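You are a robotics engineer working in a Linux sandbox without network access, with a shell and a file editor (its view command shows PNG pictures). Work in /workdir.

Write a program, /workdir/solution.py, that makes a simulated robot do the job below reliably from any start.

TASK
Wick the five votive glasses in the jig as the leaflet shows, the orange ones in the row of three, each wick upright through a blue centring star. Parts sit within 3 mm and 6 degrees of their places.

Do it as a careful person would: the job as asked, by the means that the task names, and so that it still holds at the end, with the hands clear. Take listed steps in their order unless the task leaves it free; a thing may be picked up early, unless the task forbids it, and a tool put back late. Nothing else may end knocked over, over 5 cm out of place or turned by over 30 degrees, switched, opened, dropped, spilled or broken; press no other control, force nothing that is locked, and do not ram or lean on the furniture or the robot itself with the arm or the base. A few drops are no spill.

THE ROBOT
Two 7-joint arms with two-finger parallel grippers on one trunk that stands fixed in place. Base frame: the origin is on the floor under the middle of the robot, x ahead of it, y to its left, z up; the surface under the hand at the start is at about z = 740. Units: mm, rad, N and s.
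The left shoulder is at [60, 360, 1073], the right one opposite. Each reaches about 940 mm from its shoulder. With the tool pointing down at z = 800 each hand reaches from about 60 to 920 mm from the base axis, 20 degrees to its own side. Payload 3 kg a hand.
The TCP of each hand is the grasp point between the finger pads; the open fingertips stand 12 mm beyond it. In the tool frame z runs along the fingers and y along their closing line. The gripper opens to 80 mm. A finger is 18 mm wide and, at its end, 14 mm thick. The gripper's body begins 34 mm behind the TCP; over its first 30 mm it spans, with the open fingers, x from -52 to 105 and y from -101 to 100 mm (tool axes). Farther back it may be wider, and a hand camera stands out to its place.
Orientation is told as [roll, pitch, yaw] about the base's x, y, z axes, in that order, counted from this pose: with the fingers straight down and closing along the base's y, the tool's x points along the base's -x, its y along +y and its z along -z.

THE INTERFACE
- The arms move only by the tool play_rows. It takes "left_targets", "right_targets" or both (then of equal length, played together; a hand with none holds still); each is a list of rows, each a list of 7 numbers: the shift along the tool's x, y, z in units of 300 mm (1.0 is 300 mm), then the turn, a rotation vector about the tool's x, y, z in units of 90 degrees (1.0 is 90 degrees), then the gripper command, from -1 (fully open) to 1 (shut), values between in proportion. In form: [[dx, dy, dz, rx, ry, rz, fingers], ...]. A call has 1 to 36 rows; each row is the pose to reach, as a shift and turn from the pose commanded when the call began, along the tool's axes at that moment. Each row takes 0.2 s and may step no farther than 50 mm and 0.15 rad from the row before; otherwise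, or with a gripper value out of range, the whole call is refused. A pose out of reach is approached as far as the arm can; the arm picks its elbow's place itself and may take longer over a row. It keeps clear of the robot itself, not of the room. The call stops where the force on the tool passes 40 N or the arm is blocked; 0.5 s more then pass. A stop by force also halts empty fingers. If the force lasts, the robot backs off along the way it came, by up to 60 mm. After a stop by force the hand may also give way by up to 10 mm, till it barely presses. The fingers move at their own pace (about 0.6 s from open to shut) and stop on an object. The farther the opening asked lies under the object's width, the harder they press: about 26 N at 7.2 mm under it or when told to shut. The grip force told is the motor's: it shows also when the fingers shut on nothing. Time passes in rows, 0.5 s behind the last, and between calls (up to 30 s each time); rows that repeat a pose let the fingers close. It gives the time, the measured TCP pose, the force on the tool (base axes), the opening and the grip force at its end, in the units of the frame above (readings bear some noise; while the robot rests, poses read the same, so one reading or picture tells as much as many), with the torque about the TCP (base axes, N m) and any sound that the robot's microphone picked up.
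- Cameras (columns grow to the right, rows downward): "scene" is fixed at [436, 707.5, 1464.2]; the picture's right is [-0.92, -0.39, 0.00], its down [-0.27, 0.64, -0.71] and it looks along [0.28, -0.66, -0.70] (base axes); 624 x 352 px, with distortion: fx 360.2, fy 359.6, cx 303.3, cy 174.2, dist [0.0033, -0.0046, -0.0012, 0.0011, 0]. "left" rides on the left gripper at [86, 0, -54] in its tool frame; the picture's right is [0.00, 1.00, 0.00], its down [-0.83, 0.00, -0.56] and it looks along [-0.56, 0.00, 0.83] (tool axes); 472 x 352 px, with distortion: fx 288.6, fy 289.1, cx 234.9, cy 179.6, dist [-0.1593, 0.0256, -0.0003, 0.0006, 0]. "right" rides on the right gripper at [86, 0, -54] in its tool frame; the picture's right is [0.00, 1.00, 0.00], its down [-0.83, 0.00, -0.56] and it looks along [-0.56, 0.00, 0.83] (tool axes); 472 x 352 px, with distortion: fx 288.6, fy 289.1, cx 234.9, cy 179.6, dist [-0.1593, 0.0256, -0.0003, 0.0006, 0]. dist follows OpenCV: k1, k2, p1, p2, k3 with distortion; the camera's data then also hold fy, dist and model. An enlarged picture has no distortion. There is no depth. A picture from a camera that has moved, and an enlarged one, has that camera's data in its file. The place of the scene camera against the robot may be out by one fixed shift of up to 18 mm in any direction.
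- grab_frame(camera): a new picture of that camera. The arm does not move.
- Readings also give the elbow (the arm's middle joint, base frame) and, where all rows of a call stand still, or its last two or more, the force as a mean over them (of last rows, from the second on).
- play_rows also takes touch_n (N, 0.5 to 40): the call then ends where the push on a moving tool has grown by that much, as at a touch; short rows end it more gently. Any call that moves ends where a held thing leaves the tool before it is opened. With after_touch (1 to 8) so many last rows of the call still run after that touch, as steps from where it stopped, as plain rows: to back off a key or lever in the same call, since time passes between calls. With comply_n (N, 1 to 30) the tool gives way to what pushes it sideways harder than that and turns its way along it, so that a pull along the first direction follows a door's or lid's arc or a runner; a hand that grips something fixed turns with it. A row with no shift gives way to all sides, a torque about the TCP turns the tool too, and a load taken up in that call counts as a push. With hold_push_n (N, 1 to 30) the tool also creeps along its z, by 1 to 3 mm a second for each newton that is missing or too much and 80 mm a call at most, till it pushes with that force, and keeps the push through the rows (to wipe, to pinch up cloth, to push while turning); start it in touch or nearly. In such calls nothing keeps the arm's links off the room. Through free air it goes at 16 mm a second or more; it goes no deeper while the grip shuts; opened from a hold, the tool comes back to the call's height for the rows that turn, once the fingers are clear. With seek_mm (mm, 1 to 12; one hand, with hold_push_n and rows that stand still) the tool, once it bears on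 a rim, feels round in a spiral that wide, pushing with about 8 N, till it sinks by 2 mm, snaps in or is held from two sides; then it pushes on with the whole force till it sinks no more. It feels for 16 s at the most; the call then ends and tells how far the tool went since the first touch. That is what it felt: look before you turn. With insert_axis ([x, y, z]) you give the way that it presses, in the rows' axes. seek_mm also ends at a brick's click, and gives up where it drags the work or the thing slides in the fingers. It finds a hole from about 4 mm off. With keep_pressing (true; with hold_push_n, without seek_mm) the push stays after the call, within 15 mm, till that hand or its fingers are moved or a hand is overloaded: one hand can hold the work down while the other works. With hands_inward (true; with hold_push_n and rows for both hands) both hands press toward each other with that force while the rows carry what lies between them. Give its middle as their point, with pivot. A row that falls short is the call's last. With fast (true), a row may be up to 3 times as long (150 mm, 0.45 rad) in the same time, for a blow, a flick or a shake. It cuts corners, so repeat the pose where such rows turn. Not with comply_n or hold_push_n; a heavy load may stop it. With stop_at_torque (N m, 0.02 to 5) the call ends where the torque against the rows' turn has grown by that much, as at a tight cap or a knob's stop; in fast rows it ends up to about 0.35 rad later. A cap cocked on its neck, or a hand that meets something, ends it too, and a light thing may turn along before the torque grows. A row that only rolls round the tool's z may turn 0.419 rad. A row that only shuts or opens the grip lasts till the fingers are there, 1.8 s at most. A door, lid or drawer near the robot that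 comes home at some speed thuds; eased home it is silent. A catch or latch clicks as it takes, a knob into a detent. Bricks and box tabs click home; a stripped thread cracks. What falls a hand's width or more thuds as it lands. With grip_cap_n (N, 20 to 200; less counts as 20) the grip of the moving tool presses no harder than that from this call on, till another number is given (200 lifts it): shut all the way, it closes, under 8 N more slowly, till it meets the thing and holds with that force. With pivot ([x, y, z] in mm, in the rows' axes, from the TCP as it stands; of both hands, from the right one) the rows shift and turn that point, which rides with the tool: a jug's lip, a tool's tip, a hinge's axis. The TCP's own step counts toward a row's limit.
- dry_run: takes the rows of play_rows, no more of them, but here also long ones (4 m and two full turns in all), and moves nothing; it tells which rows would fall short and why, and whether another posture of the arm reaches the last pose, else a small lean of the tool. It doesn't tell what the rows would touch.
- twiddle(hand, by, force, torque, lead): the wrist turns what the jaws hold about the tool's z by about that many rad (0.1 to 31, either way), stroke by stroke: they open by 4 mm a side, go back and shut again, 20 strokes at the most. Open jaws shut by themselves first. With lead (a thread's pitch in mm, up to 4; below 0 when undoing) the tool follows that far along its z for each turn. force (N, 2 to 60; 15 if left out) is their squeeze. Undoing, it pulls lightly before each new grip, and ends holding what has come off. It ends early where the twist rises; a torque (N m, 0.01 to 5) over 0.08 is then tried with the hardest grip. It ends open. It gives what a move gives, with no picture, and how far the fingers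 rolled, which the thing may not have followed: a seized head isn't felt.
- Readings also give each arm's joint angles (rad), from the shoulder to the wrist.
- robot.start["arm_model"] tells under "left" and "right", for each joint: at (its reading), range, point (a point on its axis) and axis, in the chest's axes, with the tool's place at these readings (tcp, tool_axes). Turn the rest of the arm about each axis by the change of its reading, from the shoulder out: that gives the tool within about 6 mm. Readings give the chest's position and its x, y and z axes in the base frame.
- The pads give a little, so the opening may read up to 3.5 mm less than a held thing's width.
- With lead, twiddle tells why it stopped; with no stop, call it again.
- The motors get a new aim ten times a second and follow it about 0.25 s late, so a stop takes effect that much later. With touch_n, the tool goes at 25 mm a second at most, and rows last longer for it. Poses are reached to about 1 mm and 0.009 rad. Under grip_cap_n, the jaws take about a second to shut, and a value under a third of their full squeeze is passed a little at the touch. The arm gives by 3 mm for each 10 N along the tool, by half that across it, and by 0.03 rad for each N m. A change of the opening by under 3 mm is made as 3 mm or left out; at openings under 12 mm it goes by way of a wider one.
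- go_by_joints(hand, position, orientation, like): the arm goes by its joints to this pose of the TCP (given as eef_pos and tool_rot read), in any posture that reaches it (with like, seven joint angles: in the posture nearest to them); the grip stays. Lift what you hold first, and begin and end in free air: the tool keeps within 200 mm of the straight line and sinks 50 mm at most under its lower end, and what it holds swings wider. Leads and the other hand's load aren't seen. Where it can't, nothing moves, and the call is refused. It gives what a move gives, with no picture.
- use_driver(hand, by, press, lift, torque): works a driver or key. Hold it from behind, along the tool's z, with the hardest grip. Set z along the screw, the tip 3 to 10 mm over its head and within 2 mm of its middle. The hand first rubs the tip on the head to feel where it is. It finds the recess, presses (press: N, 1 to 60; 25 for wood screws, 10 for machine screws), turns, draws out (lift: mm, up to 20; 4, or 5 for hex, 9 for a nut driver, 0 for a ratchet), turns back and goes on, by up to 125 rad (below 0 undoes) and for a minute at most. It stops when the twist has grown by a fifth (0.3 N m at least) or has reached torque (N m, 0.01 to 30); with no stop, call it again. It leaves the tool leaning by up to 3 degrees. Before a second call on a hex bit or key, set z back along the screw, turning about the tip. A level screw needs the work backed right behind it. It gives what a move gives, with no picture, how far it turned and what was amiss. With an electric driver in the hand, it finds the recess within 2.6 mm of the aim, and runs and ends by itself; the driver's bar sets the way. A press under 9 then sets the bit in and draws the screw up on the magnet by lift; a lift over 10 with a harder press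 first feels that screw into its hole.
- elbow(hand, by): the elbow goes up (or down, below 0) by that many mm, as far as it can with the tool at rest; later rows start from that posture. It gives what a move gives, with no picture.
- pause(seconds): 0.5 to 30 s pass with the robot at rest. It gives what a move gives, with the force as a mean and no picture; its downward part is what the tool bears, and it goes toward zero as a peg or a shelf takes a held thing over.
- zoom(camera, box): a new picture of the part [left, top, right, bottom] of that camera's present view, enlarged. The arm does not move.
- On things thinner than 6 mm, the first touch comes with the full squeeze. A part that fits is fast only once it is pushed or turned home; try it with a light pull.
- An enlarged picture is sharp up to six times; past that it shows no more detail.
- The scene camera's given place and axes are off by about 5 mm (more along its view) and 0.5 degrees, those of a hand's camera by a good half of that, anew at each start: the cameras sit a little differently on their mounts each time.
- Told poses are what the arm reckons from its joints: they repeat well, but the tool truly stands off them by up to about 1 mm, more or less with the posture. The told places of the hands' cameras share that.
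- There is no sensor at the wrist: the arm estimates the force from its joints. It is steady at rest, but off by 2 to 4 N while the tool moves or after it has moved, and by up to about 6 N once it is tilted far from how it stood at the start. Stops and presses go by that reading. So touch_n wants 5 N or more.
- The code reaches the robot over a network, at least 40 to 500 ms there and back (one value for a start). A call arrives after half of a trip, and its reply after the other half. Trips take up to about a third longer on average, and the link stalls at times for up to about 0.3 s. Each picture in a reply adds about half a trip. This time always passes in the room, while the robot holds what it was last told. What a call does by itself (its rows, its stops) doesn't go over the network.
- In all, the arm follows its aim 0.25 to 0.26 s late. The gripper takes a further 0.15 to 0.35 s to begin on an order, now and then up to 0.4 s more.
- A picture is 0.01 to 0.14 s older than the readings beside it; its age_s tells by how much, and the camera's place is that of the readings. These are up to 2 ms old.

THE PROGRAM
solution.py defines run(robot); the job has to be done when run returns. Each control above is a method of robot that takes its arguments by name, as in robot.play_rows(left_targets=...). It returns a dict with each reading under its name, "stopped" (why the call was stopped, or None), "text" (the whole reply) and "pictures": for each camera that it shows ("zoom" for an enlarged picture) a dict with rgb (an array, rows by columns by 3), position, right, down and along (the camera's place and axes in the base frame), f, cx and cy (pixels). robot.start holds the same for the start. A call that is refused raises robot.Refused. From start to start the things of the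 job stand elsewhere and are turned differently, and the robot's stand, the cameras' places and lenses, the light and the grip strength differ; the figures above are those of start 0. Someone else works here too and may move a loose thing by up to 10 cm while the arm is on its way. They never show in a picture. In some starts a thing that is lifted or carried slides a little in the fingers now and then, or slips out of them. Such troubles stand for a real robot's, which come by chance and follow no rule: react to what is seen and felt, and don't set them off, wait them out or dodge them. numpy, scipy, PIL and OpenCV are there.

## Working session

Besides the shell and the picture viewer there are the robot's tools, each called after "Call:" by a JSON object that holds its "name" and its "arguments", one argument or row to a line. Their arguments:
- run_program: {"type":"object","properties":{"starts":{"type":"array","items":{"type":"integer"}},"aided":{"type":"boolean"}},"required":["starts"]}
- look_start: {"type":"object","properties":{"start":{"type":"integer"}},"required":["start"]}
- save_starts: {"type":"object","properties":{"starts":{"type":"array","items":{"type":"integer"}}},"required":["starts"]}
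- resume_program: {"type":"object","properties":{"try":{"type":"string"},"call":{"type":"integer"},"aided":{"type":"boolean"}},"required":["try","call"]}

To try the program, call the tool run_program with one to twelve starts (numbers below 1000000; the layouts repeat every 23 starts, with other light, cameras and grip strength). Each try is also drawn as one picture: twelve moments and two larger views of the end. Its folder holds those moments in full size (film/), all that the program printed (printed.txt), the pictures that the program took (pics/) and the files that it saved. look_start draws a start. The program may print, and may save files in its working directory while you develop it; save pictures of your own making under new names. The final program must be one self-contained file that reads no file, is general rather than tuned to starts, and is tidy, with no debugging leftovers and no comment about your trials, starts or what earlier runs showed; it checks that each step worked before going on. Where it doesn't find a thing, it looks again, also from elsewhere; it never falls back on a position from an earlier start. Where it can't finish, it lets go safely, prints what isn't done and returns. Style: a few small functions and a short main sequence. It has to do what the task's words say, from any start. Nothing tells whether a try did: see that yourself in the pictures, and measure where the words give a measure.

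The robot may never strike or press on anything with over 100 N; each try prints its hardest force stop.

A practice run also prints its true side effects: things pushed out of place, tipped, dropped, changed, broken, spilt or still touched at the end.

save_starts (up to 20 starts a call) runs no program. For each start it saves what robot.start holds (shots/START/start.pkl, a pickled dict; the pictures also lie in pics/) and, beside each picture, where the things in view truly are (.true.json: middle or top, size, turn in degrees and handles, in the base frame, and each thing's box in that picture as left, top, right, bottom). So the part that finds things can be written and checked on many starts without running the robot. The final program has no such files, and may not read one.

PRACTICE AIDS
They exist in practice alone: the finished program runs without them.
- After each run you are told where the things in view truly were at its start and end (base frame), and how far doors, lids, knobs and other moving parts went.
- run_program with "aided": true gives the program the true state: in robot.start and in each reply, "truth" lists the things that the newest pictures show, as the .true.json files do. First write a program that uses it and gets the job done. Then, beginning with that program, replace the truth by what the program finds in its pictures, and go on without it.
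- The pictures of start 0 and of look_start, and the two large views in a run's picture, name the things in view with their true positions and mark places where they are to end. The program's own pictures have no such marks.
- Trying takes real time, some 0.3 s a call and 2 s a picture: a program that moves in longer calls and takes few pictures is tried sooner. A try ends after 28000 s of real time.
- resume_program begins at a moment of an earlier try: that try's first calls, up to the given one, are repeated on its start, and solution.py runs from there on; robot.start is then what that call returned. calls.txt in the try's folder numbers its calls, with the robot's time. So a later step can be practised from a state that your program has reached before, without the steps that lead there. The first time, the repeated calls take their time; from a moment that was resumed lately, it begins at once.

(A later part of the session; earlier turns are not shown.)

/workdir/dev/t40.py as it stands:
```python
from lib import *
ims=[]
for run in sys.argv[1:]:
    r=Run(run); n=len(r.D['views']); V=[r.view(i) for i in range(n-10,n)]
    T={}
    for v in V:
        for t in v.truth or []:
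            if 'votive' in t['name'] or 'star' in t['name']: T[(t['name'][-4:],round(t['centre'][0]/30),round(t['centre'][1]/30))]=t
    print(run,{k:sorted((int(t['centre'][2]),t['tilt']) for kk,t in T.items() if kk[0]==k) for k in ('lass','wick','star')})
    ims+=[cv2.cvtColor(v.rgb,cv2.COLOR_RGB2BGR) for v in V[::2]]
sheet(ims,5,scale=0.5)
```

Call:
{"name": "run_program", "arguments": {
  "starts": [115,116,117,118,119,120,121,122,4001,4004,4007,4010],
  "aided": true
}}

```text
start 115: the program ran to its end; ended at 1459 s after 777 calls; force stops 0; side effects: none; picture: runs/032_start115/film.png
truly, at the start (base frame, mm): wicking jig middle [704.0, 87.0, 755.0], turned -178.0 degrees; votive glass middle [852.0, 193.0, 777.0], turned 133.0 degrees; votive wick middle [858.0, -133.0, 792.0], turned 90.0 degrees; wick centring star middle [759.0, -95.0, 758.0], turned 26.0 degrees; votive glass middle [852.0, 423.0, 784.0], turned -162.0 degrees; votive wick middle [858.0, -179.0, 792.0], turned 90.0 degrees; wick centring star middle [774.0, -225.0, 765.0], turned -90.0 degrees; votive glass middle [741.0, 241.0, 784.0], turned 93.0 degrees; votive wick middle [858.0, -225.0, 792.0], turned 90.0 degrees; wick centring star middle [704.0, -248.0, 764.0], turned 105.0 degrees; votive glass middle [729.0, 398.0, 784.0], turned 180.0 degrees; votive wick middle [858.0, -271.0, 792.0], turned 90.0 degrees; wick centring star middle [678.0, -142.0, 764.0], turned 126.0 degrees; votive glass middle [543.0, 387.0, 765.0], turned 87.0 degrees; votive wick middle [858.0, -317.0, 792.0], turned 90.0 degrees; wick centring star middle [590.0, -122.0, 750.0], turned -1.0 degrees
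truly, at the end (base frame, mm): wicking jig middle [704.0, 87.0, 755.0], turned -178.0 degrees; votive glass middle [800.0, 54.0, 786.0], turned 133.0 degrees; votive wick middle [657.0, 125.0, 803.0], turned 149.0 degrees; wick centring star middle [662.0, 128.0, 820.0], turned -58.0 degrees; votive glass middle [612.0, 49.0, 786.0], turned 86.0 degrees; votive wick middle [705.0, 51.0, 803.0], turned 125.0 degrees; wick centring star middle [751.0, 124.0, 820.0], turned -178.0 degrees; votive glass middle [706.0, 51.0, 786.0], turned 81.0 degrees; votive wick middle [611.0, 49.0, 803.0], turned 145.0 degrees; wick centring star middle [611.0, 43.0, 820.0], turned -178.0 degrees; votive glass middle [656.0, 126.0, 786.0], turned 147.0 degrees; votive wick middle [750.0, 129.0, 803.0], turned 80.0 degrees; wick centring star middle [701.0, 54.0, 820.0], turned 62.0 degrees; votive glass middle [750.0, 129.0, 786.0], turned 23.0 degrees; votive wick middle [799.0, 54.0, 803.0], turned -54.0 degrees; wick centring star middle [804.0, 56.0, 820.0], turned -58.0 degrees

start 116: the program ran to its end; ended at 1210 s after 680 calls; force stops 0; side effects: none; picture: runs/032_start116/film.png
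truly, at the start (base frame, mm): wicking jig middle [656.0, 122.0, 755.0], turned -7.0 degrees; votive glass middle [808.0, 323.0, 784.0], turned 8.0 degrees; votive wick middle [808.0, -83.0, 792.0], turned 90.0 degrees; wick centring star middle [745.0, -43.0, 761.0], turned -115.0 degrees; votive glass middle [739.0, 451.0, 784.0], turned -166.0 degrees; votive wick middle [808.0, -129.0, 792.0], turned 90.0 degrees; wick centring star middle [653.0, -88.0, 764.0], turned 87.0 degrees; votive glass middle [654.0, 299.0, 784.0], turned -106.0 degrees; votive wick middle [808.0, -175.0, 792.0], turned 90.0 degrees; wick centring star middle [705.0, -220.0, 765.0], turned 168.0 degrees; votive glass middle [657.0, 545.0, 777.0], turned 134.0 degrees; votive wick middle [808.0, -221.0, 792.0], turned 90.0 degrees; wick centring star middle [526.0, -48.0, 750.0], turned -1.0 degrees; votive glass middle [636.0, 428.0, 784.0], turned -115.0 degrees; votive wick middle [808.0, -267.0, 792.0], turned 90.0 degrees; wick centring star middle [634.0, -215.0, 764.0], turned -90.0 degrees
truly, at the end (base frame, mm): wicking jig middle [656.0, 122.0, 755.0], turned -7.0 degrees; votive glass middle [753.0, 147.0, 786.0], turned -33.0 degrees; votive wick middle [659.0, 158.0, 803.0], turned 106.0 degrees; wick centring star middle [702.0, 75.0, 820.0], turned -126.0 degrees; votive glass middle [660.0, 158.0, 786.0], turned 106.0 degrees; votive wick middle [566.0, 170.0, 803.0], turned 119.0 degrees; wick centring star middle [748.0, 145.0, 820.0], turned 113.0 degrees; votive glass middle [566.0, 169.0, 786.0], turned -116.0 degrees; votive wick middle [603.0, 89.0, 803.0], turned 168.0 degrees; wick centring star middle [608.0, 86.0, 820.0], turned -126.0 degrees; votive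 glass middle [697.0, 77.0, 786.0], turned 138.0 degrees; votive wick middle [697.0, 78.0, 803.0], turned 110.0 degrees; wick centring star middle [561.0, 167.0, 820.0], turned 114.0 degrees; votive glass middle [604.0, 88.0, 786.0], turned -145.0 degrees; votive wick middle [753.0, 148.0, 803.0], turned 50.0 degrees; wick centring star middle [663.0, 154.0, 820.0], turned -126.0 degrees

start 117: the program ran to its end; ended at 992 s after 602 calls; force stops 0; side effects: none; picture: runs/032_start117/film.png
truly, at the start (base frame, mm): wicking jig middle [620.0, 66.0, 755.0], turned 149.0 degrees; votive glass middle [701.0, 379.0, 784.0], turned -83.0 degrees; votive wick middle [758.0, -133.0, 792.0], turned 90.0 degrees; wick centring star middle [670.0, -130.0, 764.0], turned -81.0 degrees; votive glass middle [682.0, 535.0, 765.0], turned -174.0 degrees; votive wick middle [758.0, -179.0, 792.0], turned 90.0 degrees; wick centring star middle [674.0, -225.0, 765.0], turned -90.0 degrees; votive glass middle [705.0, 284.0, 784.0], turned 134.0 degrees; votive wick middle [758.0, -225.0, 792.0], turned 90.0 degrees; wick centring star middle [674.0, -300.0, 764.0], turned -90.0 degrees; votive glass middle [625.0, 429.0, 784.0], turned 73.0 degrees; votive wick middle [758.0, -271.0, 792.0], turned 90.0 degrees; wick centring star middle [572.0, -168.0, 764.0], turned -147.0 degrees; votive glass middle [537.0, 309.0, 784.0], turned -18.0 degrees; votive wick middle [758.0, -317.0, 792.0], turned 90.0 degrees; wick centring star middle [585.0, -289.0, 764.0], turned 144.0 degrees
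truly, at the end (base frame, mm): wicking jig middle [620.0, 66.0, 755.0], turned 149.0 degrees; votive glass middle [602.0, 35.0, 786.0], turned -118.0 degrees; votive wick middle [601.0, 125.0, 803.0], turned 121.0 degrees; wick centring star middle [526.0, 82.0, 820.0], turned -91.0 degrees; votive glass middle [683.0, -13.0, 786.0], turned 180.0 degrees; votive wick middle [681.0, 76.0, 803.0], turned 67.0 degrees; wick centring star middle [687.0, 77.0, 820.0], turned -90.0 degrees; votive glass middle [521.0, 83.0, 786.0], turned 105.0 degrees; votive wick middle [602.0, 35.0, 803.0], turned 111.0 degrees; wick centring star middle [606.0, 125.0, 820.0], turned -91.0 degrees; votive glass middle [600.0, 124.0, 786.0], turned 25.0 degrees; votive wick middle [683.0, -13.0, 803.0], turned 114.0 degrees; wick centring star middle [688.0, -12.0, 820.0], turned -90.0 degrees; votive glass middle [681.0, 77.0, 786.0], turned -61.0 degrees; votive wick middle [521.0, 83.0, 803.0], turned 132.0 degrees; wick centring star middle [599.0, 30.0, 820.0], turned 150.0 degrees

start 118: the program ran to its end; ended at 1161 s after 699 calls; force stops 0; side effects: none; picture: runs/032_start118/film.png
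truly, at the start (base frame, mm): wicking jig middle [662.0, 83.0, 755.0], turned 1.0 degrees; votive glass middle [690.0, 305.0, 784.0], turned -36.0 degrees; votive wick middle [758.0, -83.0, 792.0], turned 90.0 degrees; wick centring star middle [674.0, -100.0, 764.0], turned -90.0 degrees; votive glass middle [622.0, 584.0, 765.0], turned 5.0 degrees; votive wick middle [758.0, -129.0, 792.0], turned 90.0 degrees; wick centring star middle [674.0, -175.0, 765.0], turned -90.0 degrees; votive glass middle [608.0, 225.0, 765.0], turned -174.0 degrees; votive wick middle [758.0, -175.0, 792.0], turned 90.0 degrees; wick centring star middle [674.0, -250.0, 764.0], turned -90.0 degrees; votive glass middle [603.0, 446.0, 784.0], turned -24.0 degrees; votive wick middle [758.0, -221.0, 792.0], turned 90.0 degrees; wick centring star middle [584.0, -135.0, 764.0], turned -90.0 degrees; votive glass middle [496.0, 428.0, 777.0], turned -8.0 degrees; votive wick middle [758.0, -267.0, 792.0], turned 90.0 degrees; wick centring star middle [593.0, -231.0, 764.0], turned -136.0 degrees
truly, at the end (base frame, mm): wicking jig middle [662.0, 83.0, 755.0], turned 1.0 degrees; votive glass middle [756.0, 121.0, 786.0], turned -43.0 degrees; votive wick middle [709.0, 45.0, 803.0], turned 88.0 degrees; wick centring star middle [621.0, 40.0, 820.0], turned -119.0 degrees; votive glass middle [568.0, 117.0, 786.0], turned -101.0 degrees; votive wick middle [755.0, 121.0, 803.0], turned 45.0 degrees; wick centring star middle [715.0, 42.0, 820.0], turned -119.0 degrees; votive glass middle [662.0, 119.0, 786.0], turned 169.0 degrees; votive wick middle [567.0, 117.0, 803.0], turned 118.0 degrees; wick centring star middle [761.0, 118.0, 820.0], turned -119.0 degrees; votive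 glass middle [616.0, 43.0, 786.0], turned -55.0 degrees; votive wick middle [662.0, 119.0, 803.0], turned 91.0 degrees; wick centring star middle [572.0, 115.0, 820.0], turned -119.0 degrees; votive glass middle [710.0, 44.0, 786.0], turned -96.0 degrees; wick centring star middle [657.0, 116.0, 820.0], turned 121.0 degrees; napkin middle [658.0, -418.0, 756.0], its own corners [[635.0, -461.0, 740.0], [580.0, -407.0, 744.0], [618.0, -302.0, 769.0], [755.0, -481.0, 741.0]], 34% lying open

start 119: the program ran to its end; ended at 1260 s after 704 calls; force stops 0; side effects: none; picture: runs/032_start119/film.png
truly, at the start (base frame, mm): wicking jig middle [628.0, 115.0, 755.0], turned -90.0 degrees; votive glass middle [732.0, 397.0, 784.0], turned -88.0 degrees; votive wick middle [758.0, -83.0, 792.0], turned 90.0 degrees; wick centring star middle [809.0, -141.0, 755.0], turned -170.0 degrees; votive glass middle [755.0, 475.0, 784.0], turned -13.0 degrees; votive wick middle [758.0, -129.0, 792.0], turned 90.0 degrees; wick centring star middle [663.0, -92.0, 764.0], turned 114.0 degrees; votive glass middle [751.0, 225.0, 765.0], turned 179.0 degrees; votive wick middle [758.0, -175.0, 792.0], turned 90.0 degrees; wick centring star middle [701.0, -230.0, 765.0], turned 117.0 degrees; votive glass middle [628.0, 528.0, 784.0], turned -153.0 degrees; votive wick middle [758.0, -221.0, 792.0], turned 90.0 degrees; wick centring star middle [584.0, -135.0, 764.0], turned -90.0 degrees; votive glass middle [513.0, 381.0, 784.0], turned 44.0 degrees; votive wick middle [758.0, -267.0, 792.0], turned 90.0 degrees; wick centring star middle [570.0, -255.0, 764.0], turned -76.0 degrees
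truly, at the end (base frame, mm): wicking jig middle [628.0, 115.0, 755.0], turned -90.0 degrees; votive glass middle [665.0, 115.0, 786.0], turned -106.0 degrees; votive wick middle [664.0, 209.0, 803.0], turned 72.0 degrees; wick centring star middle [816.0, -138.0, 755.0], turned 165.0 degrees; votive glass middle [665.0, 22.0, 786.0], turned -83.0 degrees; votive wick middle [665.0, 116.0, 803.0], turned 82.0 degrees; wick centring star middle [662.0, 17.0, 820.0], turned 151.0 degrees; votive glass middle [664.0, 209.0, 786.0], turned 157.0 degrees; votive wick middle [588.0, 163.0, 803.0], turned 116.0 degrees; wick centring star middle [585.0, 158.0, 820.0], turned 150.0 degrees; votive glass middle [588.0, 68.0, 786.0], turned 138.0 degrees; votive wick middle [665.0, 22.0, 803.0], turned 114.0 degrees; wick centring star middle [662.0, 121.0, 820.0], turned 26.0 degrees; votive glass middle [588.0, 163.0, 786.0], turned -5.0 degrees; votive wick middle [588.0, 68.0, 803.0], turned 130.0 degrees; wick centring star middle [662.0, 214.0, 820.0], turned 30.0 degrees

start 120: the program ran to its end; ended at 1129 s after 656 calls; force stops 0; side effects: none; picture: runs/032_start120/film.png
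truly, at the start (base frame, mm): wicking jig middle [678.0, 115.0, 755.0], turned -90.0 degrees; votive glass middle [753.0, 419.0, 784.0], turned -167.0 degrees; votive wick middle [808.0, -83.0, 792.0], turned 90.0 degrees; wick centring star middle [723.0, -100.0, 764.0], turned -90.0 degrees; votive glass middle [721.0, 328.0, 784.0], turned 155.0 degrees; votive wick middle [808.0, -129.0, 792.0], turned 90.0 degrees; wick centring star middle [756.0, -176.0, 765.0], turned -176.0 degrees; votive glass middle [810.0, 280.0, 777.0], turned -96.0 degrees; votive wick middle [808.0, -175.0, 792.0], turned 90.0 degrees; wick centring star middle [660.0, -99.0, 764.0], turned -96.0 degrees; votive glass middle [677.0, 514.0, 784.0], turned 111.0 degrees; votive wick middle [808.0, -221.0, 792.0], turned 90.0 degrees; wick centring star middle [550.0, -57.0, 750.0], turned 54.0 degrees; votive glass middle [575.0, 414.0, 784.0], turned -126.0 degrees; votive wick middle [808.0, -267.0, 792.0], turned 90.0 degrees; wick centring star middle [634.0, -215.0, 764.0], turned -90.0 degrees
truly, at the end (base frame, mm): wicking jig middle [678.0, 115.0, 755.0], turned -90.0 degrees; votive glass middle [714.0, 116.0, 786.0], turned 176.0 degrees; votive wick middle [714.0, 209.0, 803.0], turned 62.0 degrees; wick centring star middle [634.0, 73.0, 820.0], turned 30.0 degrees; votive glass middle [714.0, 209.0, 786.0], turned 135.0 degrees; votive wick middle [638.0, 162.0, 803.0], turned 109.0 degrees; wick centring star middle [635.0, 157.0, 820.0], turned 150.0 degrees; votive glass middle [715.0, 21.0, 786.0], turned 6.0 degrees; votive wick middle [715.0, 22.0, 803.0], turned 136.0 degrees; wick centring star middle [711.0, 27.0, 820.0], turned 31.0 degrees; votive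 glass middle [638.0, 68.0, 786.0], turned 86.0 degrees; votive wick middle [637.0, 69.0, 803.0], turned 146.0 degrees; wick centring star middle [711.0, 214.0, 820.0], turned 31.0 degrees; votive glass middle [638.0, 162.0, 786.0], turned -143.0 degrees; votive wick middle [713.0, 116.0, 803.0], turned 137.0 degrees; wick centring star middle [711.0, 112.0, 820.0], turned 150.0 degrees

start 121: the program ran to its end; ended at 1485 s after 842 calls; force stops 0; side effects: none; picture: runs/032_start121/film.png
truly, at the start (base frame, mm): wicking jig middle [698.0, 136.0, 755.0], turned 9.0 degrees; votive glass middle [802.0, 329.0, 784.0], turned -139.0 degrees; votive wick middle [808.0, -68.0, 792.0], turned 90.0 degrees; wick centring star middle [745.0, -63.0, 765.0], turned -179.0 degrees; votive glass middle [832.0, 450.0, 784.0], turned -159.0 degrees; votive wick middle [807.0, -114.0, 792.0], turned 90.0 degrees; wick centring star middle [687.0, -160.0, 765.0], turned 180.0 degrees; votive glass middle [714.0, 333.0, 784.0], turned 25.0 degrees; votive wick middle [807.0, -160.0, 792.0], turned 90.0 degrees; wick centring star middle [723.0, -235.0, 764.0], turned -90.0 degrees; votive glass middle [677.0, 592.0, 765.0], turned 177.0 degrees; votive wick middle [807.0, -206.0, 792.0], turned 90.0 degrees; wick centring star middle [554.0, -40.0, 755.0], turned 70.0 degrees; votive glass middle [506.0, 327.0, 765.0], turned 95.0 degrees; votive wick middle [807.0, -252.0, 792.0], turned 90.0 degrees; wick centring star middle [630.0, -235.0, 764.0], turned -111.0 degrees
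truly, at the end (base frame, mm): wicking jig middle [698.0, 136.0, 755.0], turned 9.0 degrees; votive glass middle [692.0, 172.0, 786.0], turned 170.0 degrees; votive wick middle [601.0, 157.0, 803.0], turned 127.0 degrees; wick centring star middle [747.0, 102.0, 820.0], turned 130.0 degrees; votive glass middle [785.0, 187.0, 786.0], turned 93.0 degrees; votive wick middle [693.0, 173.0, 803.0], turned 80.0 degrees; wick centring star middle [688.0, 169.0, 820.0], turned 130.0 degrees; votive glass middle [600.0, 157.0, 786.0], turned 9.0 degrees; votive wick middle [785.0, 186.0, 803.0], turned 66.0 degrees; wick centring star middle [781.0, 182.0, 820.0], turned 134.0 degrees; votive glass middle [751.0, 105.0, 786.0], turned 147.0 degrees; votive wick middle [750.0, 105.0, 803.0], turned 77.0 degrees; wick centring star middle [655.0, 86.0, 820.0], turned 130.0 degrees; votive glass middle [658.0, 89.0, 786.0], turned 5.0 degrees; votive wick middle [659.0, 88.0, 803.0], turned 133.0 degrees; wick centring star middle [599.0, 163.0, 820.0], turned 10.0 degrees

start 122: the program ran to its end; ended at 1437 s after 824 calls; force stops 0; side effects: none; picture: runs/032_start122/film.png
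truly, at the start (base frame, mm): wicking jig middle [678.0, 115.0, 755.0], turned -90.0 degrees; votive glass middle [825.0, 502.0, 784.0], turned 92.0 degrees; votive wick middle [808.0, -83.0, 792.0], turned 90.0 degrees; wick centring star middle [739.0, -101.0, 764.0], turned -66.0 degrees; votive glass middle [787.0, 362.0, 784.0], turned 37.0 degrees; votive wick middle [808.0, -129.0, 792.0], turned 90.0 degrees; wick centring star middle [723.0, -175.0, 765.0], turned -90.0 degrees; votive glass middle [709.0, 298.0, 784.0], turned -84.0 degrees; votive wick middle [808.0, -175.0, 792.0], turned 90.0 degrees; wick centring star middle [724.0, -250.0, 764.0], turned -90.0 degrees; votive glass middle [750.0, 551.0, 777.0], turned -106.0 degrees; votive wick middle [808.0, -221.0, 792.0], turned 90.0 degrees; wick centring star middle [623.0, -79.0, 763.0], turned 111.0 degrees; votive glass middle [497.0, 345.0, 765.0], turned -90.0 degrees; votive wick middle [808.0, -267.0, 792.0], turned 90.0 degrees; wick centring star middle [555.0, -73.0, 755.0], turned 29.0 degrees
truly, at the end (base frame, mm): wicking jig middle [678.0, 115.0, 755.0], turned -90.0 degrees; votive glass middle [714.0, 21.0, 786.0], turned 23.0 degrees; votive wick middle [713.0, 21.0, 803.0], turned 107.0 degrees; wick centring star middle [644.0, 68.0, 820.0], turned -90.0 degrees; votive glass middle [715.0, 115.0, 786.0], turned 5.0 degrees; votive wick middle [638.0, 68.0, 803.0], turned 145.0 degrees; wick centring star middle [643.0, 161.0, 820.0], turned -90.0 degrees; votive glass middle [714.0, 209.0, 786.0], turned -89.0 degrees; votive wick middle [714.0, 209.0, 803.0], turned 128.0 degrees; wick centring star middle [720.0, 115.0, 820.0], turned -90.0 degrees; votive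 glass middle [638.0, 68.0, 786.0], turned -135.0 degrees; votive wick middle [638.0, 162.0, 803.0], turned 118.0 degrees; wick centring star middle [711.0, 204.0, 820.0], turned 151.0 degrees; votive glass middle [638.0, 162.0, 786.0], turned 75.0 degrees; votive wick middle [714.0, 115.0, 803.0], turned 102.0 degrees; wick centring star middle [720.0, 21.0, 820.0], turned -90.0 degrees

start 4001: the program ran to its end; ended at 1250 s after 708 calls; force stops 0; side effects: none; picture: runs/032_start4001/film.png
truly, at the start (base frame, mm): wicking jig middle [678.0, 115.0, 755.0], turned -90.0 degrees; votive glass middle [817.0, 346.0, 784.0], turned -159.0 degrees; votive wick middle [808.0, -83.0, 792.0], turned 90.0 degrees; wick centring star middle [723.0, -100.0, 764.0], turned -90.0 degrees; votive glass middle [816.0, 432.0, 784.0], turned -106.0 degrees; votive wick middle [808.0, -129.0, 792.0], turned 90.0 degrees; wick centring star middle [666.0, -169.0, 764.0], turned -91.0 degrees; votive glass middle [738.0, 338.0, 784.0], turned -86.0 degrees; votive wick middle [808.0, -175.0, 792.0], turned 90.0 degrees; wick centring star middle [741.0, -201.0, 765.0], turned 67.0 degrees; votive glass middle [716.0, 516.0, 784.0], turned -102.0 degrees; votive wick middle [808.0, -221.0, 792.0], turned 90.0 degrees; wick centring star middle [619.0, -81.0, 763.0], turned 127.0 degrees; votive glass middle [520.0, 421.0, 765.0], turned -89.0 degrees; votive wick middle [808.0, -267.0, 792.0], turned 90.0 degrees; wick centring star middle [635.0, -245.0, 764.0], turned -118.0 degrees
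truly, at the end (base frame, mm): wicking jig middle [678.0, 115.0, 755.0], turned -90.0 degrees; votive glass middle [714.0, 21.0, 786.0], turned 154.0 degrees; votive wick middle [715.0, 209.0, 803.0], turned 58.0 degrees; wick centring star middle [636.0, 168.0, 820.0], turned 31.0 degrees; votive glass middle [714.0, 115.0, 786.0], turned -157.0 degrees; votive wick middle [714.0, 22.0, 803.0], turned 115.0 degrees; wick centring star middle [711.0, 111.0, 820.0], turned 150.0 degrees; votive glass middle [715.0, 209.0, 786.0], turned -101.0 degrees; votive wick middle [714.0, 115.0, 803.0], turned 86.0 degrees; wick centring star middle [635.0, 64.0, 820.0], turned 150.0 degrees; votive glass middle [638.0, 68.0, 786.0], turned -153.0 degrees; votive wick middle [638.0, 163.0, 803.0], turned 96.0 degrees; wick centring star middle [712.0, 27.0, 820.0], turned 31.0 degrees; votive glass middle [638.0, 163.0, 786.0], turned 56.0 degrees; votive wick middle [638.0, 69.0, 803.0], turned 136.0 degrees; wick centring star middle [712.0, 214.0, 820.0], turned 31.0 degrees

start 4004: the program ran to its end; ended at 1098 s after 675 calls; force stops 0; side effects: none; picture: runs/032_start4004/film.png
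truly, at the start (base frame, mm): wicking jig middle [620.0, 66.0, 755.0], turned 149.0 degrees; votive glass middle [701.0, 379.0, 784.0], turned -83.0 degrees; votive wick middle [758.0, -133.0, 792.0], turned 90.0 degrees; wick centring star middle [670.0, -130.0, 764.0], turned -81.0 degrees; votive glass middle [682.0, 535.0, 765.0], turned -174.0 degrees; votive wick middle [758.0, -179.0, 792.0], turned 90.0 degrees; wick centring star middle [674.0, -225.0, 765.0], turned -90.0 degrees; votive glass middle [705.0, 284.0, 784.0], turned 134.0 degrees; votive wick middle [758.0, -225.0, 792.0], turned 90.0 degrees; wick centring star middle [674.0, -300.0, 764.0], turned -90.0 degrees; votive glass middle [625.0, 429.0, 784.0], turned 73.0 degrees; votive wick middle [758.0, -271.0, 792.0], turned 90.0 degrees; wick centring star middle [572.0, -168.0, 764.0], turned -147.0 degrees; votive glass middle [537.0, 309.0, 784.0], turned -18.0 degrees; votive wick middle [758.0, -317.0, 792.0], turned 90.0 degrees; wick centring star middle [585.0, -289.0, 764.0], turned 144.0 degrees
truly, at the end (base frame, mm): wicking jig middle [620.0, 66.0, 755.0], turned 149.0 degrees; votive glass middle [602.0, 35.0, 786.0], turned -121.0 degrees; votive wick middle [683.0, -12.0, 803.0], turned 102.0 degrees; wick centring star middle [527.0, 84.0, 820.0], turned -91.0 degrees; votive glass middle [683.0, -12.0, 786.0], turned -179.0 degrees; votive wick middle [681.0, 76.0, 803.0], turned 88.0 degrees; wick centring star middle [677.0, 81.0, 820.0], turned 30.0 degrees; votive glass middle [521.0, 83.0, 786.0], turned 116.0 degrees; votive wick middle [521.0, 83.0, 803.0], turned 115.0 degrees; wick centring star middle [606.0, 125.0, 820.0], turned -90.0 degrees; votive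 glass middle [600.0, 124.0, 786.0], turned 25.0 degrees; votive wick middle [602.0, 34.0, 803.0], turned 102.0 degrees; wick centring star middle [689.0, -12.0, 820.0], turned -91.0 degrees; votive glass middle [680.0, 77.0, 786.0], turned -71.0 degrees; votive wick middle [600.0, 125.0, 803.0], turned 121.0 degrees; wick centring star middle [598.0, 30.0, 820.0], turned 149.0 degrees

start 4007: the program ran to its end; ended at 1268 s after 750 calls; force stops 0; side effects: none; picture: runs/032_start4007/film.png
truly, at the start (base frame, mm): wicking jig middle [678.0, 115.0, 755.0], turned -90.0 degrees; votive glass middle [753.0, 419.0, 784.0], turned -167.0 degrees; votive wick middle [808.0, -83.0, 792.0], turned 90.0 degrees; wick centring star middle [723.0, -100.0, 764.0], turned -90.0 degrees; votive glass middle [721.0, 328.0, 784.0], turned 155.0 degrees; votive wick middle [808.0, -129.0, 792.0], turned 90.0 degrees; wick centring star middle [756.0, -176.0, 765.0], turned -176.0 degrees; votive glass middle [810.0, 280.0, 777.0], turned -96.0 degrees; votive wick middle [808.0, -175.0, 792.0], turned 90.0 degrees; wick centring star middle [660.0, -99.0, 764.0], turned -96.0 degrees; votive glass middle [677.0, 514.0, 784.0], turned 111.0 degrees; votive wick middle [808.0, -221.0, 792.0], turned 90.0 degrees; wick centring star middle [550.0, -57.0, 750.0], turned 54.0 degrees; votive glass middle [575.0, 414.0, 784.0], turned -126.0 degrees; votive wick middle [808.0, -267.0, 792.0], turned 90.0 degrees; wick centring star middle [634.0, -215.0, 764.0], turned -90.0 degrees
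truly, at the end (base frame, mm): wicking jig middle [678.0, 115.0, 755.0], turned -90.0 degrees; votive glass middle [715.0, 115.0, 786.0], turned 169.0 degrees; votive wick middle [714.0, 115.0, 803.0], turned 100.0 degrees; wick centring star middle [644.0, 163.0, 820.0], turned -90.0 degrees; votive glass middle [714.0, 210.0, 786.0], turned 158.0 degrees; votive wick middle [714.0, 209.0, 803.0], turned 102.0 degrees; wick centring star middle [635.0, 63.0, 820.0], turned 150.0 degrees; votive glass middle [714.0, 21.0, 786.0], turned -128.0 degrees; votive wick middle [714.0, 21.0, 803.0], turned 136.0 degrees; wick centring star middle [719.0, 20.0, 820.0], turned -90.0 degrees; votive glass middle [638.0, 68.0, 786.0], turned 53.0 degrees; votive wick middle [638.0, 68.0, 803.0], turned 147.0 degrees; wick centring star middle [711.0, 214.0, 820.0], turned 30.0 degrees; votive glass middle [638.0, 162.0, 786.0], turned -144.0 degrees; votive wick middle [638.0, 162.0, 803.0], turned 104.0 degrees; wick centring star middle [712.0, 111.0, 820.0], turned 150.0 degrees

start 4010: the program ran to its end; ended at 1298 s after 626 calls; force stops 0; side effects: none; picture: runs/032_start4010/film.png
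truly, at the start (base frame, mm): wicking jig middle [628.0, 65.0, 755.0], turned -90.0 degrees; votive glass middle [749.0, 334.0, 784.0], turned 83.0 degrees; votive wick middle [758.0, -133.0, 792.0], turned 90.0 degrees; wick centring star middle [700.0, -130.0, 765.0], turned -178.0 degrees; votive glass middle [674.0, 385.0, 784.0], turned -80.0 degrees; votive wick middle [758.0, -179.0, 792.0], turned 90.0 degrees; wick centring star middle [674.0, -225.0, 765.0], turned -90.0 degrees; votive glass middle [652.0, 311.0, 784.0], turned -90.0 degrees; votive wick middle [758.0, -225.0, 792.0], turned 90.0 degrees; wick centring star middle [674.0, -300.0, 764.0], turned -90.0 degrees; votive glass middle [770.0, 462.0, 784.0], turned 54.0 degrees; votive wick middle [758.0, -271.0, 792.0], turned 90.0 degrees; wick centring star middle [481.0, -86.0, 750.0], turned -39.0 degrees; votive glass middle [447.0, 347.0, 765.0], turned 91.0 degrees; votive wick middle [758.0, -317.0, 792.0], turned 90.0 degrees; wick centring star middle [581.0, -185.0, 764.0], turned 43.0 degrees
truly, at the end (base frame, mm): wicking jig middle [628.0, 65.0, 755.0], turned -90.0 degrees; votive glass middle [664.0, -29.0, 786.0], turned 21.0 degrees; votive wick middle [664.0, 160.0, 803.0], turned 72.0 degrees; wick centring star middle [586.0, 13.0, 820.0], turned 150.0 degrees; votive glass middle [664.0, 66.0, 786.0], turned -113.0 degrees; votive wick middle [589.0, 111.0, 803.0], turned 123.0 degrees; wick centring star middle [670.0, -28.0, 820.0], turned -90.0 degrees; votive glass middle [664.0, 160.0, 786.0], turned -88.0 degrees; votive wick middle [589.0, 18.0, 803.0], turned 110.0 degrees; wick centring star middle [594.0, 111.0, 820.0], turned -89.0 degrees; votive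 glass middle [588.0, 18.0, 786.0], turned -42.0 degrees; votive wick middle [664.0, -28.0, 803.0], turned 116.0 degrees; wick centring star middle [661.0, 155.0, 820.0], turned 150.0 degrees; votive glass middle [588.0, 112.0, 786.0], turned -59.0 degrees; votive wick middle [665.0, 66.0, 803.0], turned 103.0 degrees; wick centring star middle [661.0, 61.0, 820.0], turned 150.0 degrees
```

```bash
cd /workdir; for s in 115 116 117 118 119 120 121 122 4001 4004 4007 4010; do echo == $s $(grep -c SEARCH runs/032_start$s/log.txt) searches $(grep -c PICK runs/032_start$s/log.txt) picks $(grep -c "PRINT.*slipped" runs/032_start$s/log.txt) slips; dev/sd 032_start$s 150 | grep -v "END\|All five\| L n" ; done; cd dev; python3 t40.py 032_start118; cd ..; grep -n "PICK right star" runs/032_start119/log.txt | sed 's/  */ /g' | cut -c1-200
```

```text
== 115 0 searches 22 picks 0 slips
== 116 1 searches 18 picks 0 slips
[117] the orange glass has been moved
== 117 0 searches 17 picks 0 slips
== 118 0 searches 19 picks 0 slips
== 119 0 searches 18 picks 1 slips
[141] the orange glass has been moved
[643] no hand can take the star
[673] no hand can take the star
[704] no hand can take the star
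[704] CRASH Traceback (most recent call last):
 if len(_SAID) > 2 and len(set(_SAID[-3:])) == 1 and 'slipped' not in _SAID[-1]: raise RuntimeError('same trouble thrice')
RuntimeError: same trouble thrice
[704] CRASH ^^^^^^^^^^^^^^^^^^^^^^^^^^^^^^^^^^^^^^^^^
RuntimeError: same trouble thrice
== 120 1 searches 18 picks 0 slips
[491] the star has been moved
== 121 3 searches 22 picks 2 slips
== 122 1 searches 25 picks 0 slips
[753] the star has been moved
== 4001 3 searches 18 picks 1 slips
== 4004 1 searches 21 picks 0 slips
== 4007 1 searches 20 picks 2 slips
[182] the orange glass has been moved
== 4010 3 searches 17 picks 0 slips
032_start118 {'lass': [(786, 0), (786, 0), (786, 0), (786, 0), (786, 0)], 'wick': [(803, 0), (803, 0), (803, 0), (803, 0), (803, 0)], 'star': [(820, 0), (820, 0), (820, 0), (820, 0), (820, 0)]}
547:[469 838s] PICK right star 18/38 [ 565. -256.6 753.7] ax[ 1. -0.7 100. ] yaw43.9 tool [ 565.3 -256.8 778.2] ax[ 7.2 -32.5 -94.3] yaw-75.9 theta 20
586:[501 893s] PICK right star 18/38 [ 578.2 -134.5 753.7] ax[ 0.4 -0.9 100. ] yaw30.0 tool [ 578.2 -134.7 778.2] ax[ -4.9 -15.9 -98.6] yaw-105.0 theta 10
627:[535 950s] PICK right star 18/38 [668.1 -90. 753.7] ax[ -0.8 0.6 100. ] yaw113.8 tool [667.9 -89.8 778.2] ax[ 0.8 -0.6 -100. ] yaw-126.2 theta 0
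665:[566 1003s] PICK right star 18/38 [ 706.3 -227.6 753.8] ax[ -0.9 0.1 100. ] yaw116.3 tool [ 706.1 -227.6 778.3] ax[ 0.9 -0.1 -100. ] yaw-123.7 theta 0
701:[595 1051s] PICK right star 18/38 [ 805.3 -133.9 745.5] ax[ 30.5 -12.1 94.5] yaw68.9 tool [ 812.1 -137. 771.6] ax[ 20.8 6.2 -97.6] yaw172.1 theta 30
```

```bash
cd /workdir && dev/rg 032_start119 594 606 230 "zzz"; grep "recognise.*star" runs/032_start119/log.txt | tail -2 | sed 's/  */ /g' | cut -c1-220; for s in 121 4001 4007; do grep -B3 "TROUBLE in put" runs/032_start$s/log.txt | grep "play" | sed -e 's/ q \[[^]]*\]//' -e 's/  */ /g' | cut -c1-130; grep "PRINT.*slipped" runs/032_start$s/log.txt; done; for s in 115 122; do grep PICK runs/032_start$s/log.txt | sed -e 's/ax\[[^]]*\] //g' -e 's/  */ /g' -e 's/ tool.*theta/ th/' | grep -v wick | cut -c1-90; echo; done
```

```text
[594 1051s]  play r 9 [810.8, -132.9, 896.1] [-0 17 165] w 79.4 q [0.1 0.8 0.3 1.4 -0.5 0.8 -2.3] 
[595 1051s] recognise#193 star v [156, 157, 158] [805.3 -133.9 745.5] ax[30.5 -12.1 94.5] yaw68.9 d [0.1 -0.1 1.8] q0.93 err [0.2 0.6 -0.5] tilt 19.2/18 spin -1.1
[595 1051s] PICK right star 18/38 [805.3 -133.9 745.5] ax[30.5 -12.1 94.5] yaw68.9 tool [812.1 -137 771.6] ax[20.8 6.2 -97.6] yaw172.1 theta 30
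[596 1054s]  play r 10 [807.5, -135.6, 885.4] [-14 5 104] w 38.4 q [0.2 0.8 0.1 1.4 -0.3 0.7 -1.4] 
[597 1057s]  play r 9 [805.9, -137.6, 872.8] [-9 -10 47] w 38.4 q [0.3 0.8 -0.1 1.4 -0 0.7 -0.5] 
[598 1059s]  play r 9 [802.2, -139.8, 863.6] [5 -11 -8] w 38.4 q [0.4 0.9 -0.2 1.4 0.2 0.7 0.3] 
[599 1061s]  play r 4 [802.8, -139.5, 815.4] [5 -12 -8] w 38.4 q [0.4 0.9 -0.2 1.4 0.2 0.6 0.3] 
[600 1061s] fit#194 star v [159] [804.4 -133.7 745.5] ax[30.5 -12.1 94.5] yaw68.9 d [-0.8 0.2 0 ] q0.94 
[601 1063s]  play r 4 [812.2, -137.2, 772.0] [5 -11 -8] w 38.4 q [0.4 1.1 -0.2 1.2 0.2 0.6 0.3] {'touch_n': 9.0} 
[602 1065s]  play r 3 [812.2, -137.2, 771.9] [5 -11 -8] w 16.6 q [0.4 1.1 -0.2 1.2 0.2 0.6 0.3] 
[602 1065s] PUT right 3 goals [588.3 67.7 810 ] ax[0 0 100] yaw-90.0
[603 1067s]  play r 6 [811.6, -137.3, 874.8] [5 -11 -8] w 0.0 q [0.4 0.9 -0.2 1.3 0.2 0.7 0.3] STOP stopped in row 5 (right hand): the held thing left the tool; the commanded pose is now the measured one
[603 1067s] !! TROUBLE in put the star has slipped out of the fingers
[603 1067s] !! TROUBLE in advance the star has slipped out of the fingers
[603 1067s] PRINT the star has slipped out of the fingers
[604 1068s]  play r 3 [811.8, -137.2, 875.2] [5 -11 -8] w 12.2 q [0.4 0.9 -0.2 1.3 0.2 0.7 0.3] 
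[605 1071s]  play r 11 [619.9, -320.1, 1109.4] [0 -0 -0] w 12.2 q [0.3 0 -0.3 2 0 1.2 0.1] 
[605 1071s] SURVEY
[606 1073s]  play l 8 [537.5, 270.8, 1111.2] [1 11 -0] w 79.7 q [-0.1 -0.1 0.2 2.1 0 1.4 0.1] 
[699 1236s] recognise#253 star v [187, 189, 192, 193, 194, 195, 196] [ 815.2 -130.2 744.1] ax[ 20.2 -23.8 95. ] yaw44.2 d [ 7.2 2.8 -12.9] q0.59 err [-0.3 0.2 -1.8] tilt 18.2/18 spin -0.8
[704 1260s] recognise#258 star v [197, 198] [588.3 61.6 819.3] ax[ 1.6 51.1 85.9] yaw88.5 d [ 0.4 -6.2 1.3] q0.27 
[89 174s] . play l 5 [678.0, 604.2, 872.1] [ 0. -21. -93.] w 50.4 F [0.2, 1.9, -1.8] 
[90 174s] . play l 10 [676.4, 600.2, 871.7] [ 1. -21. -93.] w 0.0 F [-0.5, -0.2, 1.1] STOP stopped in row 1 (left hand): the held 
[225 415s] . play l 5 [832.7, 449.7, 917.4] [ 0. -10. -4.] w 39.6 F [-0.2, -0.3, -1.2] STOP stopped in row 5 (left hand): the held
[90 174s] PRINT the green glass has slipped out of the fingers
[225 415s] PRINT the orange glass has slipped out of the fingers
[150 280s] . play l 3 [816.6, 346.2, 795.9] [ 1. -10. 36.] w 49.3 F [-0.3, 0.9, 0.1] 
[151 282s] . play l 5 [816.2, 347.2, 890.1] [ 1. -10. 36.] w 6.3 F [-1.8, -0.8, -0.1] STOP stopped in row 5 (left hand): the held 
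[151 282s] PRINT the orange glass has slipped out of the fingers
[74 132s] . play l 3 [721.4, 328.6, 796.8] [ 0. -0. -40.] w 49.5 F [-1.4, 0.2, -0.3] 
[75 134s] . play l 4 [721.5, 328.5, 852.4] [ 0. -0. -41.] w 39.4 F [-1.1, -0.8, -1.7] STOP stopped in row 4 (left hand): the held 
[582 994s] . play r 5 [653.9, -98.7, 891.5] [ -0. -9. 129.] w 16.2 F [-0.2, 1.2, -0.1] 
[583 996s] . play r 10 [665.2, -78.2, 891.2] [ 1. -7. 110.] w 0.0 F [0.0, 0.6, 0.4] STOP stopped in row 4 (right hand): the held t
[75 134s] PRINT the orange glass has slipped out of the fingers
[583 996s] PRINT the star has slipped out of the fingers
[62 130s] PICK left orange glass 50/70 [851.1 217.5 760.5] yaw-89.2 th 70
[84 172s] PICK left green glass 50/70 [573. 385.8 766. ] yaw177.3 th 70
[107 216s] PICK left orange glass 50/70 [445.4 268.2 767. ] yaw120.5 th 40
[139 277s] PICK left orange glass 50/70 [498.7 -61.1 740.4] yaw147.2 th 10
[172 338s] PICK left orange glass 50/70 [741.1 241.1 754.8] yaw-166.2 th 0
[205 396s] PICK left orange glass 50/70 [852.2 422.8 754.5] yaw143.3 th 10
[241 462s] PICK left green glass 50/70 [460.2 41.5 741.3] yaw-135.5 th 10
[272 517s] PICK left green glass 50/70 [728.5 397.7 755.5] yaw-55.8 th 0
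[530 1006s] PICK right star 18/38 [ 589.9 -128.6 739.5] yaw-0.9 th 10
[561 1063s] PICK left star 18/38 [459.5 42.5 740.4] yaw90.0 th 10
[595 1130s] PICK right star 18/38 [ 681.8 -139.6 753.8] yaw5.4 th 10
[624 1181s] PICK right star 18/38 [ 708.7 -247.9 753.8] yaw-15.5 th 0
[660 1248s] PICK right star 18/38 [ 767.8 -225.1 753.8] yaw29.9 th 0
[689 1300s] PICK left star 18/38 [499.3 180.5 740.7] yaw60.1 th 10
[721 1358s] PICK right star 18/38 [ 761.9 -104.2 749.5] yaw25.7 th 20

[75 152s] PICK left green glass 50/70 [525.9 345.6 764.8] yaw-179.3 th 100
[98 194s] PICK left green glass 50/70 [476.6 35.3 765.2] yaw120.2 th 70
[128 245s] PICK left orange glass 50/70 [708.1 297.3 753.4] yaw-55.0 th 0
[158 294s] PICK left orange glass 50/70 [786.2 360.8 753.5] yaw-103.9 th 0
[193 356s] PICK left orange glass 50/70 [824.8 500.7 753.6] yaw98.6 th 10
[225 412s] PICK left green glass 50/70 [460. -19.5 739.8] yaw-97.7 th 0
[259 468s] PICK left green glass 50/70 [749.3 538. 749.5] yaw90.5 th 20
[475 848s] PICK left star 18/38 [626.9 -79.7 751.6] yaw-9.1 th 10
[508 904s] PICK right star 18/38 [ 718.3 -249.9 755. ] yaw29.9 th 10
[527 939s] PICK right star 18/38 [714.1 115.7 810.8] yaw-90.0 th 20
[557 986s] PICK right star 18/38 [459.9 220.1 740.9] yaw-14.4 th 10
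[587 1032s] PICK right star 18/38 [561. -77.8 747.1] yaw29.3 th 20
[618 1083s] PICK right star 18/38 [ 717.9 -174.7 754.8] yaw29.9 th 10
[649 1135s] PICK right star 18/38 [ 733.9 -102.9 755.2] yaw54.1 th 0
[680 1192s] PICK right star 18/38 [714.9 115.8 810.7] yaw-89.7 th 20
[708 1236s] PICK right star 18/38 [459.9 200.5 741.3] yaw-15.7 th 10
[724 1264s] PICK right star 18/38 [715.1 115.6 811.1] yaw-89.6 th 20
[751 1307s] PICK right star 18/38 [459.7 199. 741.6] yaw-0.3 th 10
[790 1386s] PICK right star 18/38 [536.2 177.1 740.6] yaw22.6 th 10
```

```bash
cd /workdir && dev/rg 032_start122 515 527 190 "play\|go_b"; dev/rg 032_start122 536 548 190 "play\|go_b"; dev/rg 032_start122 666 680 190 "play\|go_b"; dev/rg 032_start122 716 724 190 "play\|go_b";  dev/rg 032_start122 797 824 190 "play\|go_b\|jig\|ADV"
```

```text
[516 920s] PUT right 3 goals [714.6 114.9 810 ] ax[0 0 100] yaw-90.0
[523 934s] ADVANCE slot 1 count 3
[527 939s] fit#154 jig v [129, 130] [678.1 118.8 740 ] ax[0 0 100] yaw-90.0 d [-0.1 3.8 0 ] q0.49 
[527 939s] fit#155 orange glass v [129, 130] [714.5 115.2 757.1] ax[0 0 100] yaw-90.0 d [0.4 -3.6 0.6] q0.42 
[527 939s] fit#156 wick v [129, 130] [714.1 115 763 ] ax[0 0 100] yaw-90.0 d [-0.4 -0.2 0 ] q0.63 
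[527 939s] fit#157 star v [129, 130] [714.1 115.7 810.8] ax[1.3 1.1 100 ] yaw-90.0 d [-0.4 0.5 0.8] q0.89 
[527 939s] PICK right star 18/38 [714.1 115.7 810.8] ax[1.3 1.1 100 ] yaw-90.0 tool [713.8 115.3 838.1] ax[22.9 23.1 -94.6] yaw-135.0 theta 20
[539 959s] ADVANCE slot 1 count 3
[547 971s] fit#159 jig v [132, 133] [679.1 116.1 740 ] ax[0 0 100] yaw-90.0 d [0.9 1.2 0 ] q0.51 
[547 971s] fit#160 orange glass v [132, 133] [715.2 115.2 756.3] ax[0 0 100] yaw-90.0 d [0.1 -0.9 -0.2] q0.72 
[547 971s] fit#161 wick v [132, 133] [714.7 114.9 763 ] ax[0 0 100] yaw-90.0 d [-0.5 -0.2 0 ] q0.71 
[547 971s] fit#162 star v [132, 133] [717 116.1 808.4] ax[-20.9 -1.3 97.8] yaw-93.4 d [1.8 0.9 -1.6] q0.28 
[547 971s] recognise#163 star v [132, 133] [718.8 116.8 796.6] ax[47.5 17.4 86.3] yaw-104.3 d [3.6 1.6 -21.4] q0.42 err [11.6 -80.2 -14.8] tilt 30.4/0 spin -15.3
[672 1177s] fit#203 jig v [164, 165] [677.6 114.3 740 ] ax[0 0 100] yaw-89.9 d [0.7 -0.4 0 ] q0.63 
[672 1177s] fit#204 orange glass v [164, 165] [712.8 208.5 756.3] ax[0 0 100] yaw-89.9 d [-0.7 0.2 -0.2] q0.61 
[672 1177s] fit#205 wick v [164, 165] [712.9 208.7 763 ] ax[0 0 100] yaw-89.9 d [0.1 0.1 0 ] q0.70 
[672 1177s] fit#206 star v [164, 165] [712.4 208.6 809.7] ax[0.3 0.5 100 ] yaw-89.2 d [-0.4 0.1 -0.3] q0.97 
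[672 1177s] ADVANCE slot 1 count 3
[680 1192s] fit#207 jig v [166, 167] [678.3 119.3 740 ] ax[0 0 100] yaw-90.0 d [0.1 4.3 0 ] q0.45 
[680 1192s] fit#208 orange glass v [166, 167] [714.5 115.3 757 ] ax[0 0 100] yaw-90.0 d [0.2 -3.9 0.5] q0.46 
[680 1192s] fit#209 wick v [166, 167] [714.4 115.3 763 ] ax[0 0 100] yaw-90.0 d [-0.1 -0 0 ] q0.61 
[680 1192s] fit#210 star v [166, 167] [714.9 115.8 810.7] ax[1.7 1.6 100 ] yaw-89.7 d [0.3 0.5 0.7] q0.97 
[680 1192s] PICK right star 18/38 [714.9 115.8 810.7] ax[1.7 1.6 100 ] yaw-89.7 tool [714.6 115.5 838.1] ax[22.4 22.8 -94.7] yaw-134.7 theta 20
[720 1259s] ADVANCE slot 1 count 3
[724 1264s] fit#219 jig v [175, 176] [678.1 118.9 740 ] ax[0 0 100] yaw-90.0 d [-0.1 4 0 ] q0.41 
[724 1264s] fit#220 orange glass v [175, 176] [714.2 115 757.3] ax[0 0 100] yaw-90.0 d [0.1 -3.9 0.8] q0.45 
[724 1264s] fit#221 wick v [175, 176] [714.6 115.4 763 ] ax[0 0 100] yaw-90.0 d [0.3 0.4 0 ] q0.64 
[724 1264s] fit#222 star v [175, 176] [715.1 115.6 811.1] ax[1.9 0.7 100 ] yaw-89.6 d [0.9 0.6 1.1] q0.87 
[724 1264s] PICK right star 18/38 [715.1 115.6 811.1] ax[1.9 0.7 100 ] yaw-89.6 tool [714.8 115.3 838.4] ax[27.7 16.7 -94.6] yaw-149.6 theta 20
[806 1412s] fit#264 orange glass v [200, 201] [715.3 115.4 756.3] ax[0 0 100] yaw-90.0 d [0.3 -0.5 -0.2] q0.53 
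[806 1412s] fit#265 wick v [200, 201] [714.7 115.2 763 ] ax[0 0 100] yaw-90.0 d [-0.7 -0.2 0 ] q0.60 
[806 1412s] fit#266 star v [200, 201] [714.9 115.6 810.2] ax[1.6 1 100 ] yaw-90.7 d [-0.4 0.2 0.2] q0.93 
[811 1418s] fit#268 orange glass v [202, 203] [714.1 21.3 756.5] ax[0 0 100] yaw-90.0 d [-0.4 -0.1 0 ] q0.48 
[811 1418s] fit#269 wick v [202, 203] [713.8 21.5 763 ] ax[0 0 100] yaw-90.0 d [-0.3 0.2 0 ] q0.77 
[811 1418s] fit#270 star v [202, 203] [714.4 21.6 810.4] ax[1.6 1 100 ] yaw-89.8 d [0.3 0.3 0.4] q0.93 
[817 1426s] fit#272 green glass v [204, 205] [638 161.7 757.2] ax[0 0 100] yaw-90.0 d [-0 -0.6 0.7] q0.70 
[817 1426s] fit#273 wick v [204, 205] [638.3 162.3 763 ] ax[0 0 100] yaw-90.0 d [0.4 0.6 0 ] q0.65 
[817 1426s] fit#274 star v [204, 205] [637.8 161.4 810.9] ax[1.2 1.6 100 ] yaw-89.9 d [-0.1 -0.3 0.9] q0.90 
[822 1432s] fit#276 green glass v [206, 207] [637.9 68.1 757.2] ax[0 0 100] yaw-90.0 d [-0.1 -0.5 0.7] q0.80 
[822 1432s] fit#277 wick v [206, 207] [638 68.5 763 ] ax[0 0 100] yaw-90.0 d [0.1 0.4 0 ] q0.73 
[822 1432s] fit#278 star v [206, 207] [638.1 68.6 811 ] ax[0.8 1.1 100 ] yaw-90.4 d [0.3 0.5 1 ] q0.96 
[824 1436s] PRINT All five glasses are wicked.
[824 1436s] END cpu 104 min elbow -375.1
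```

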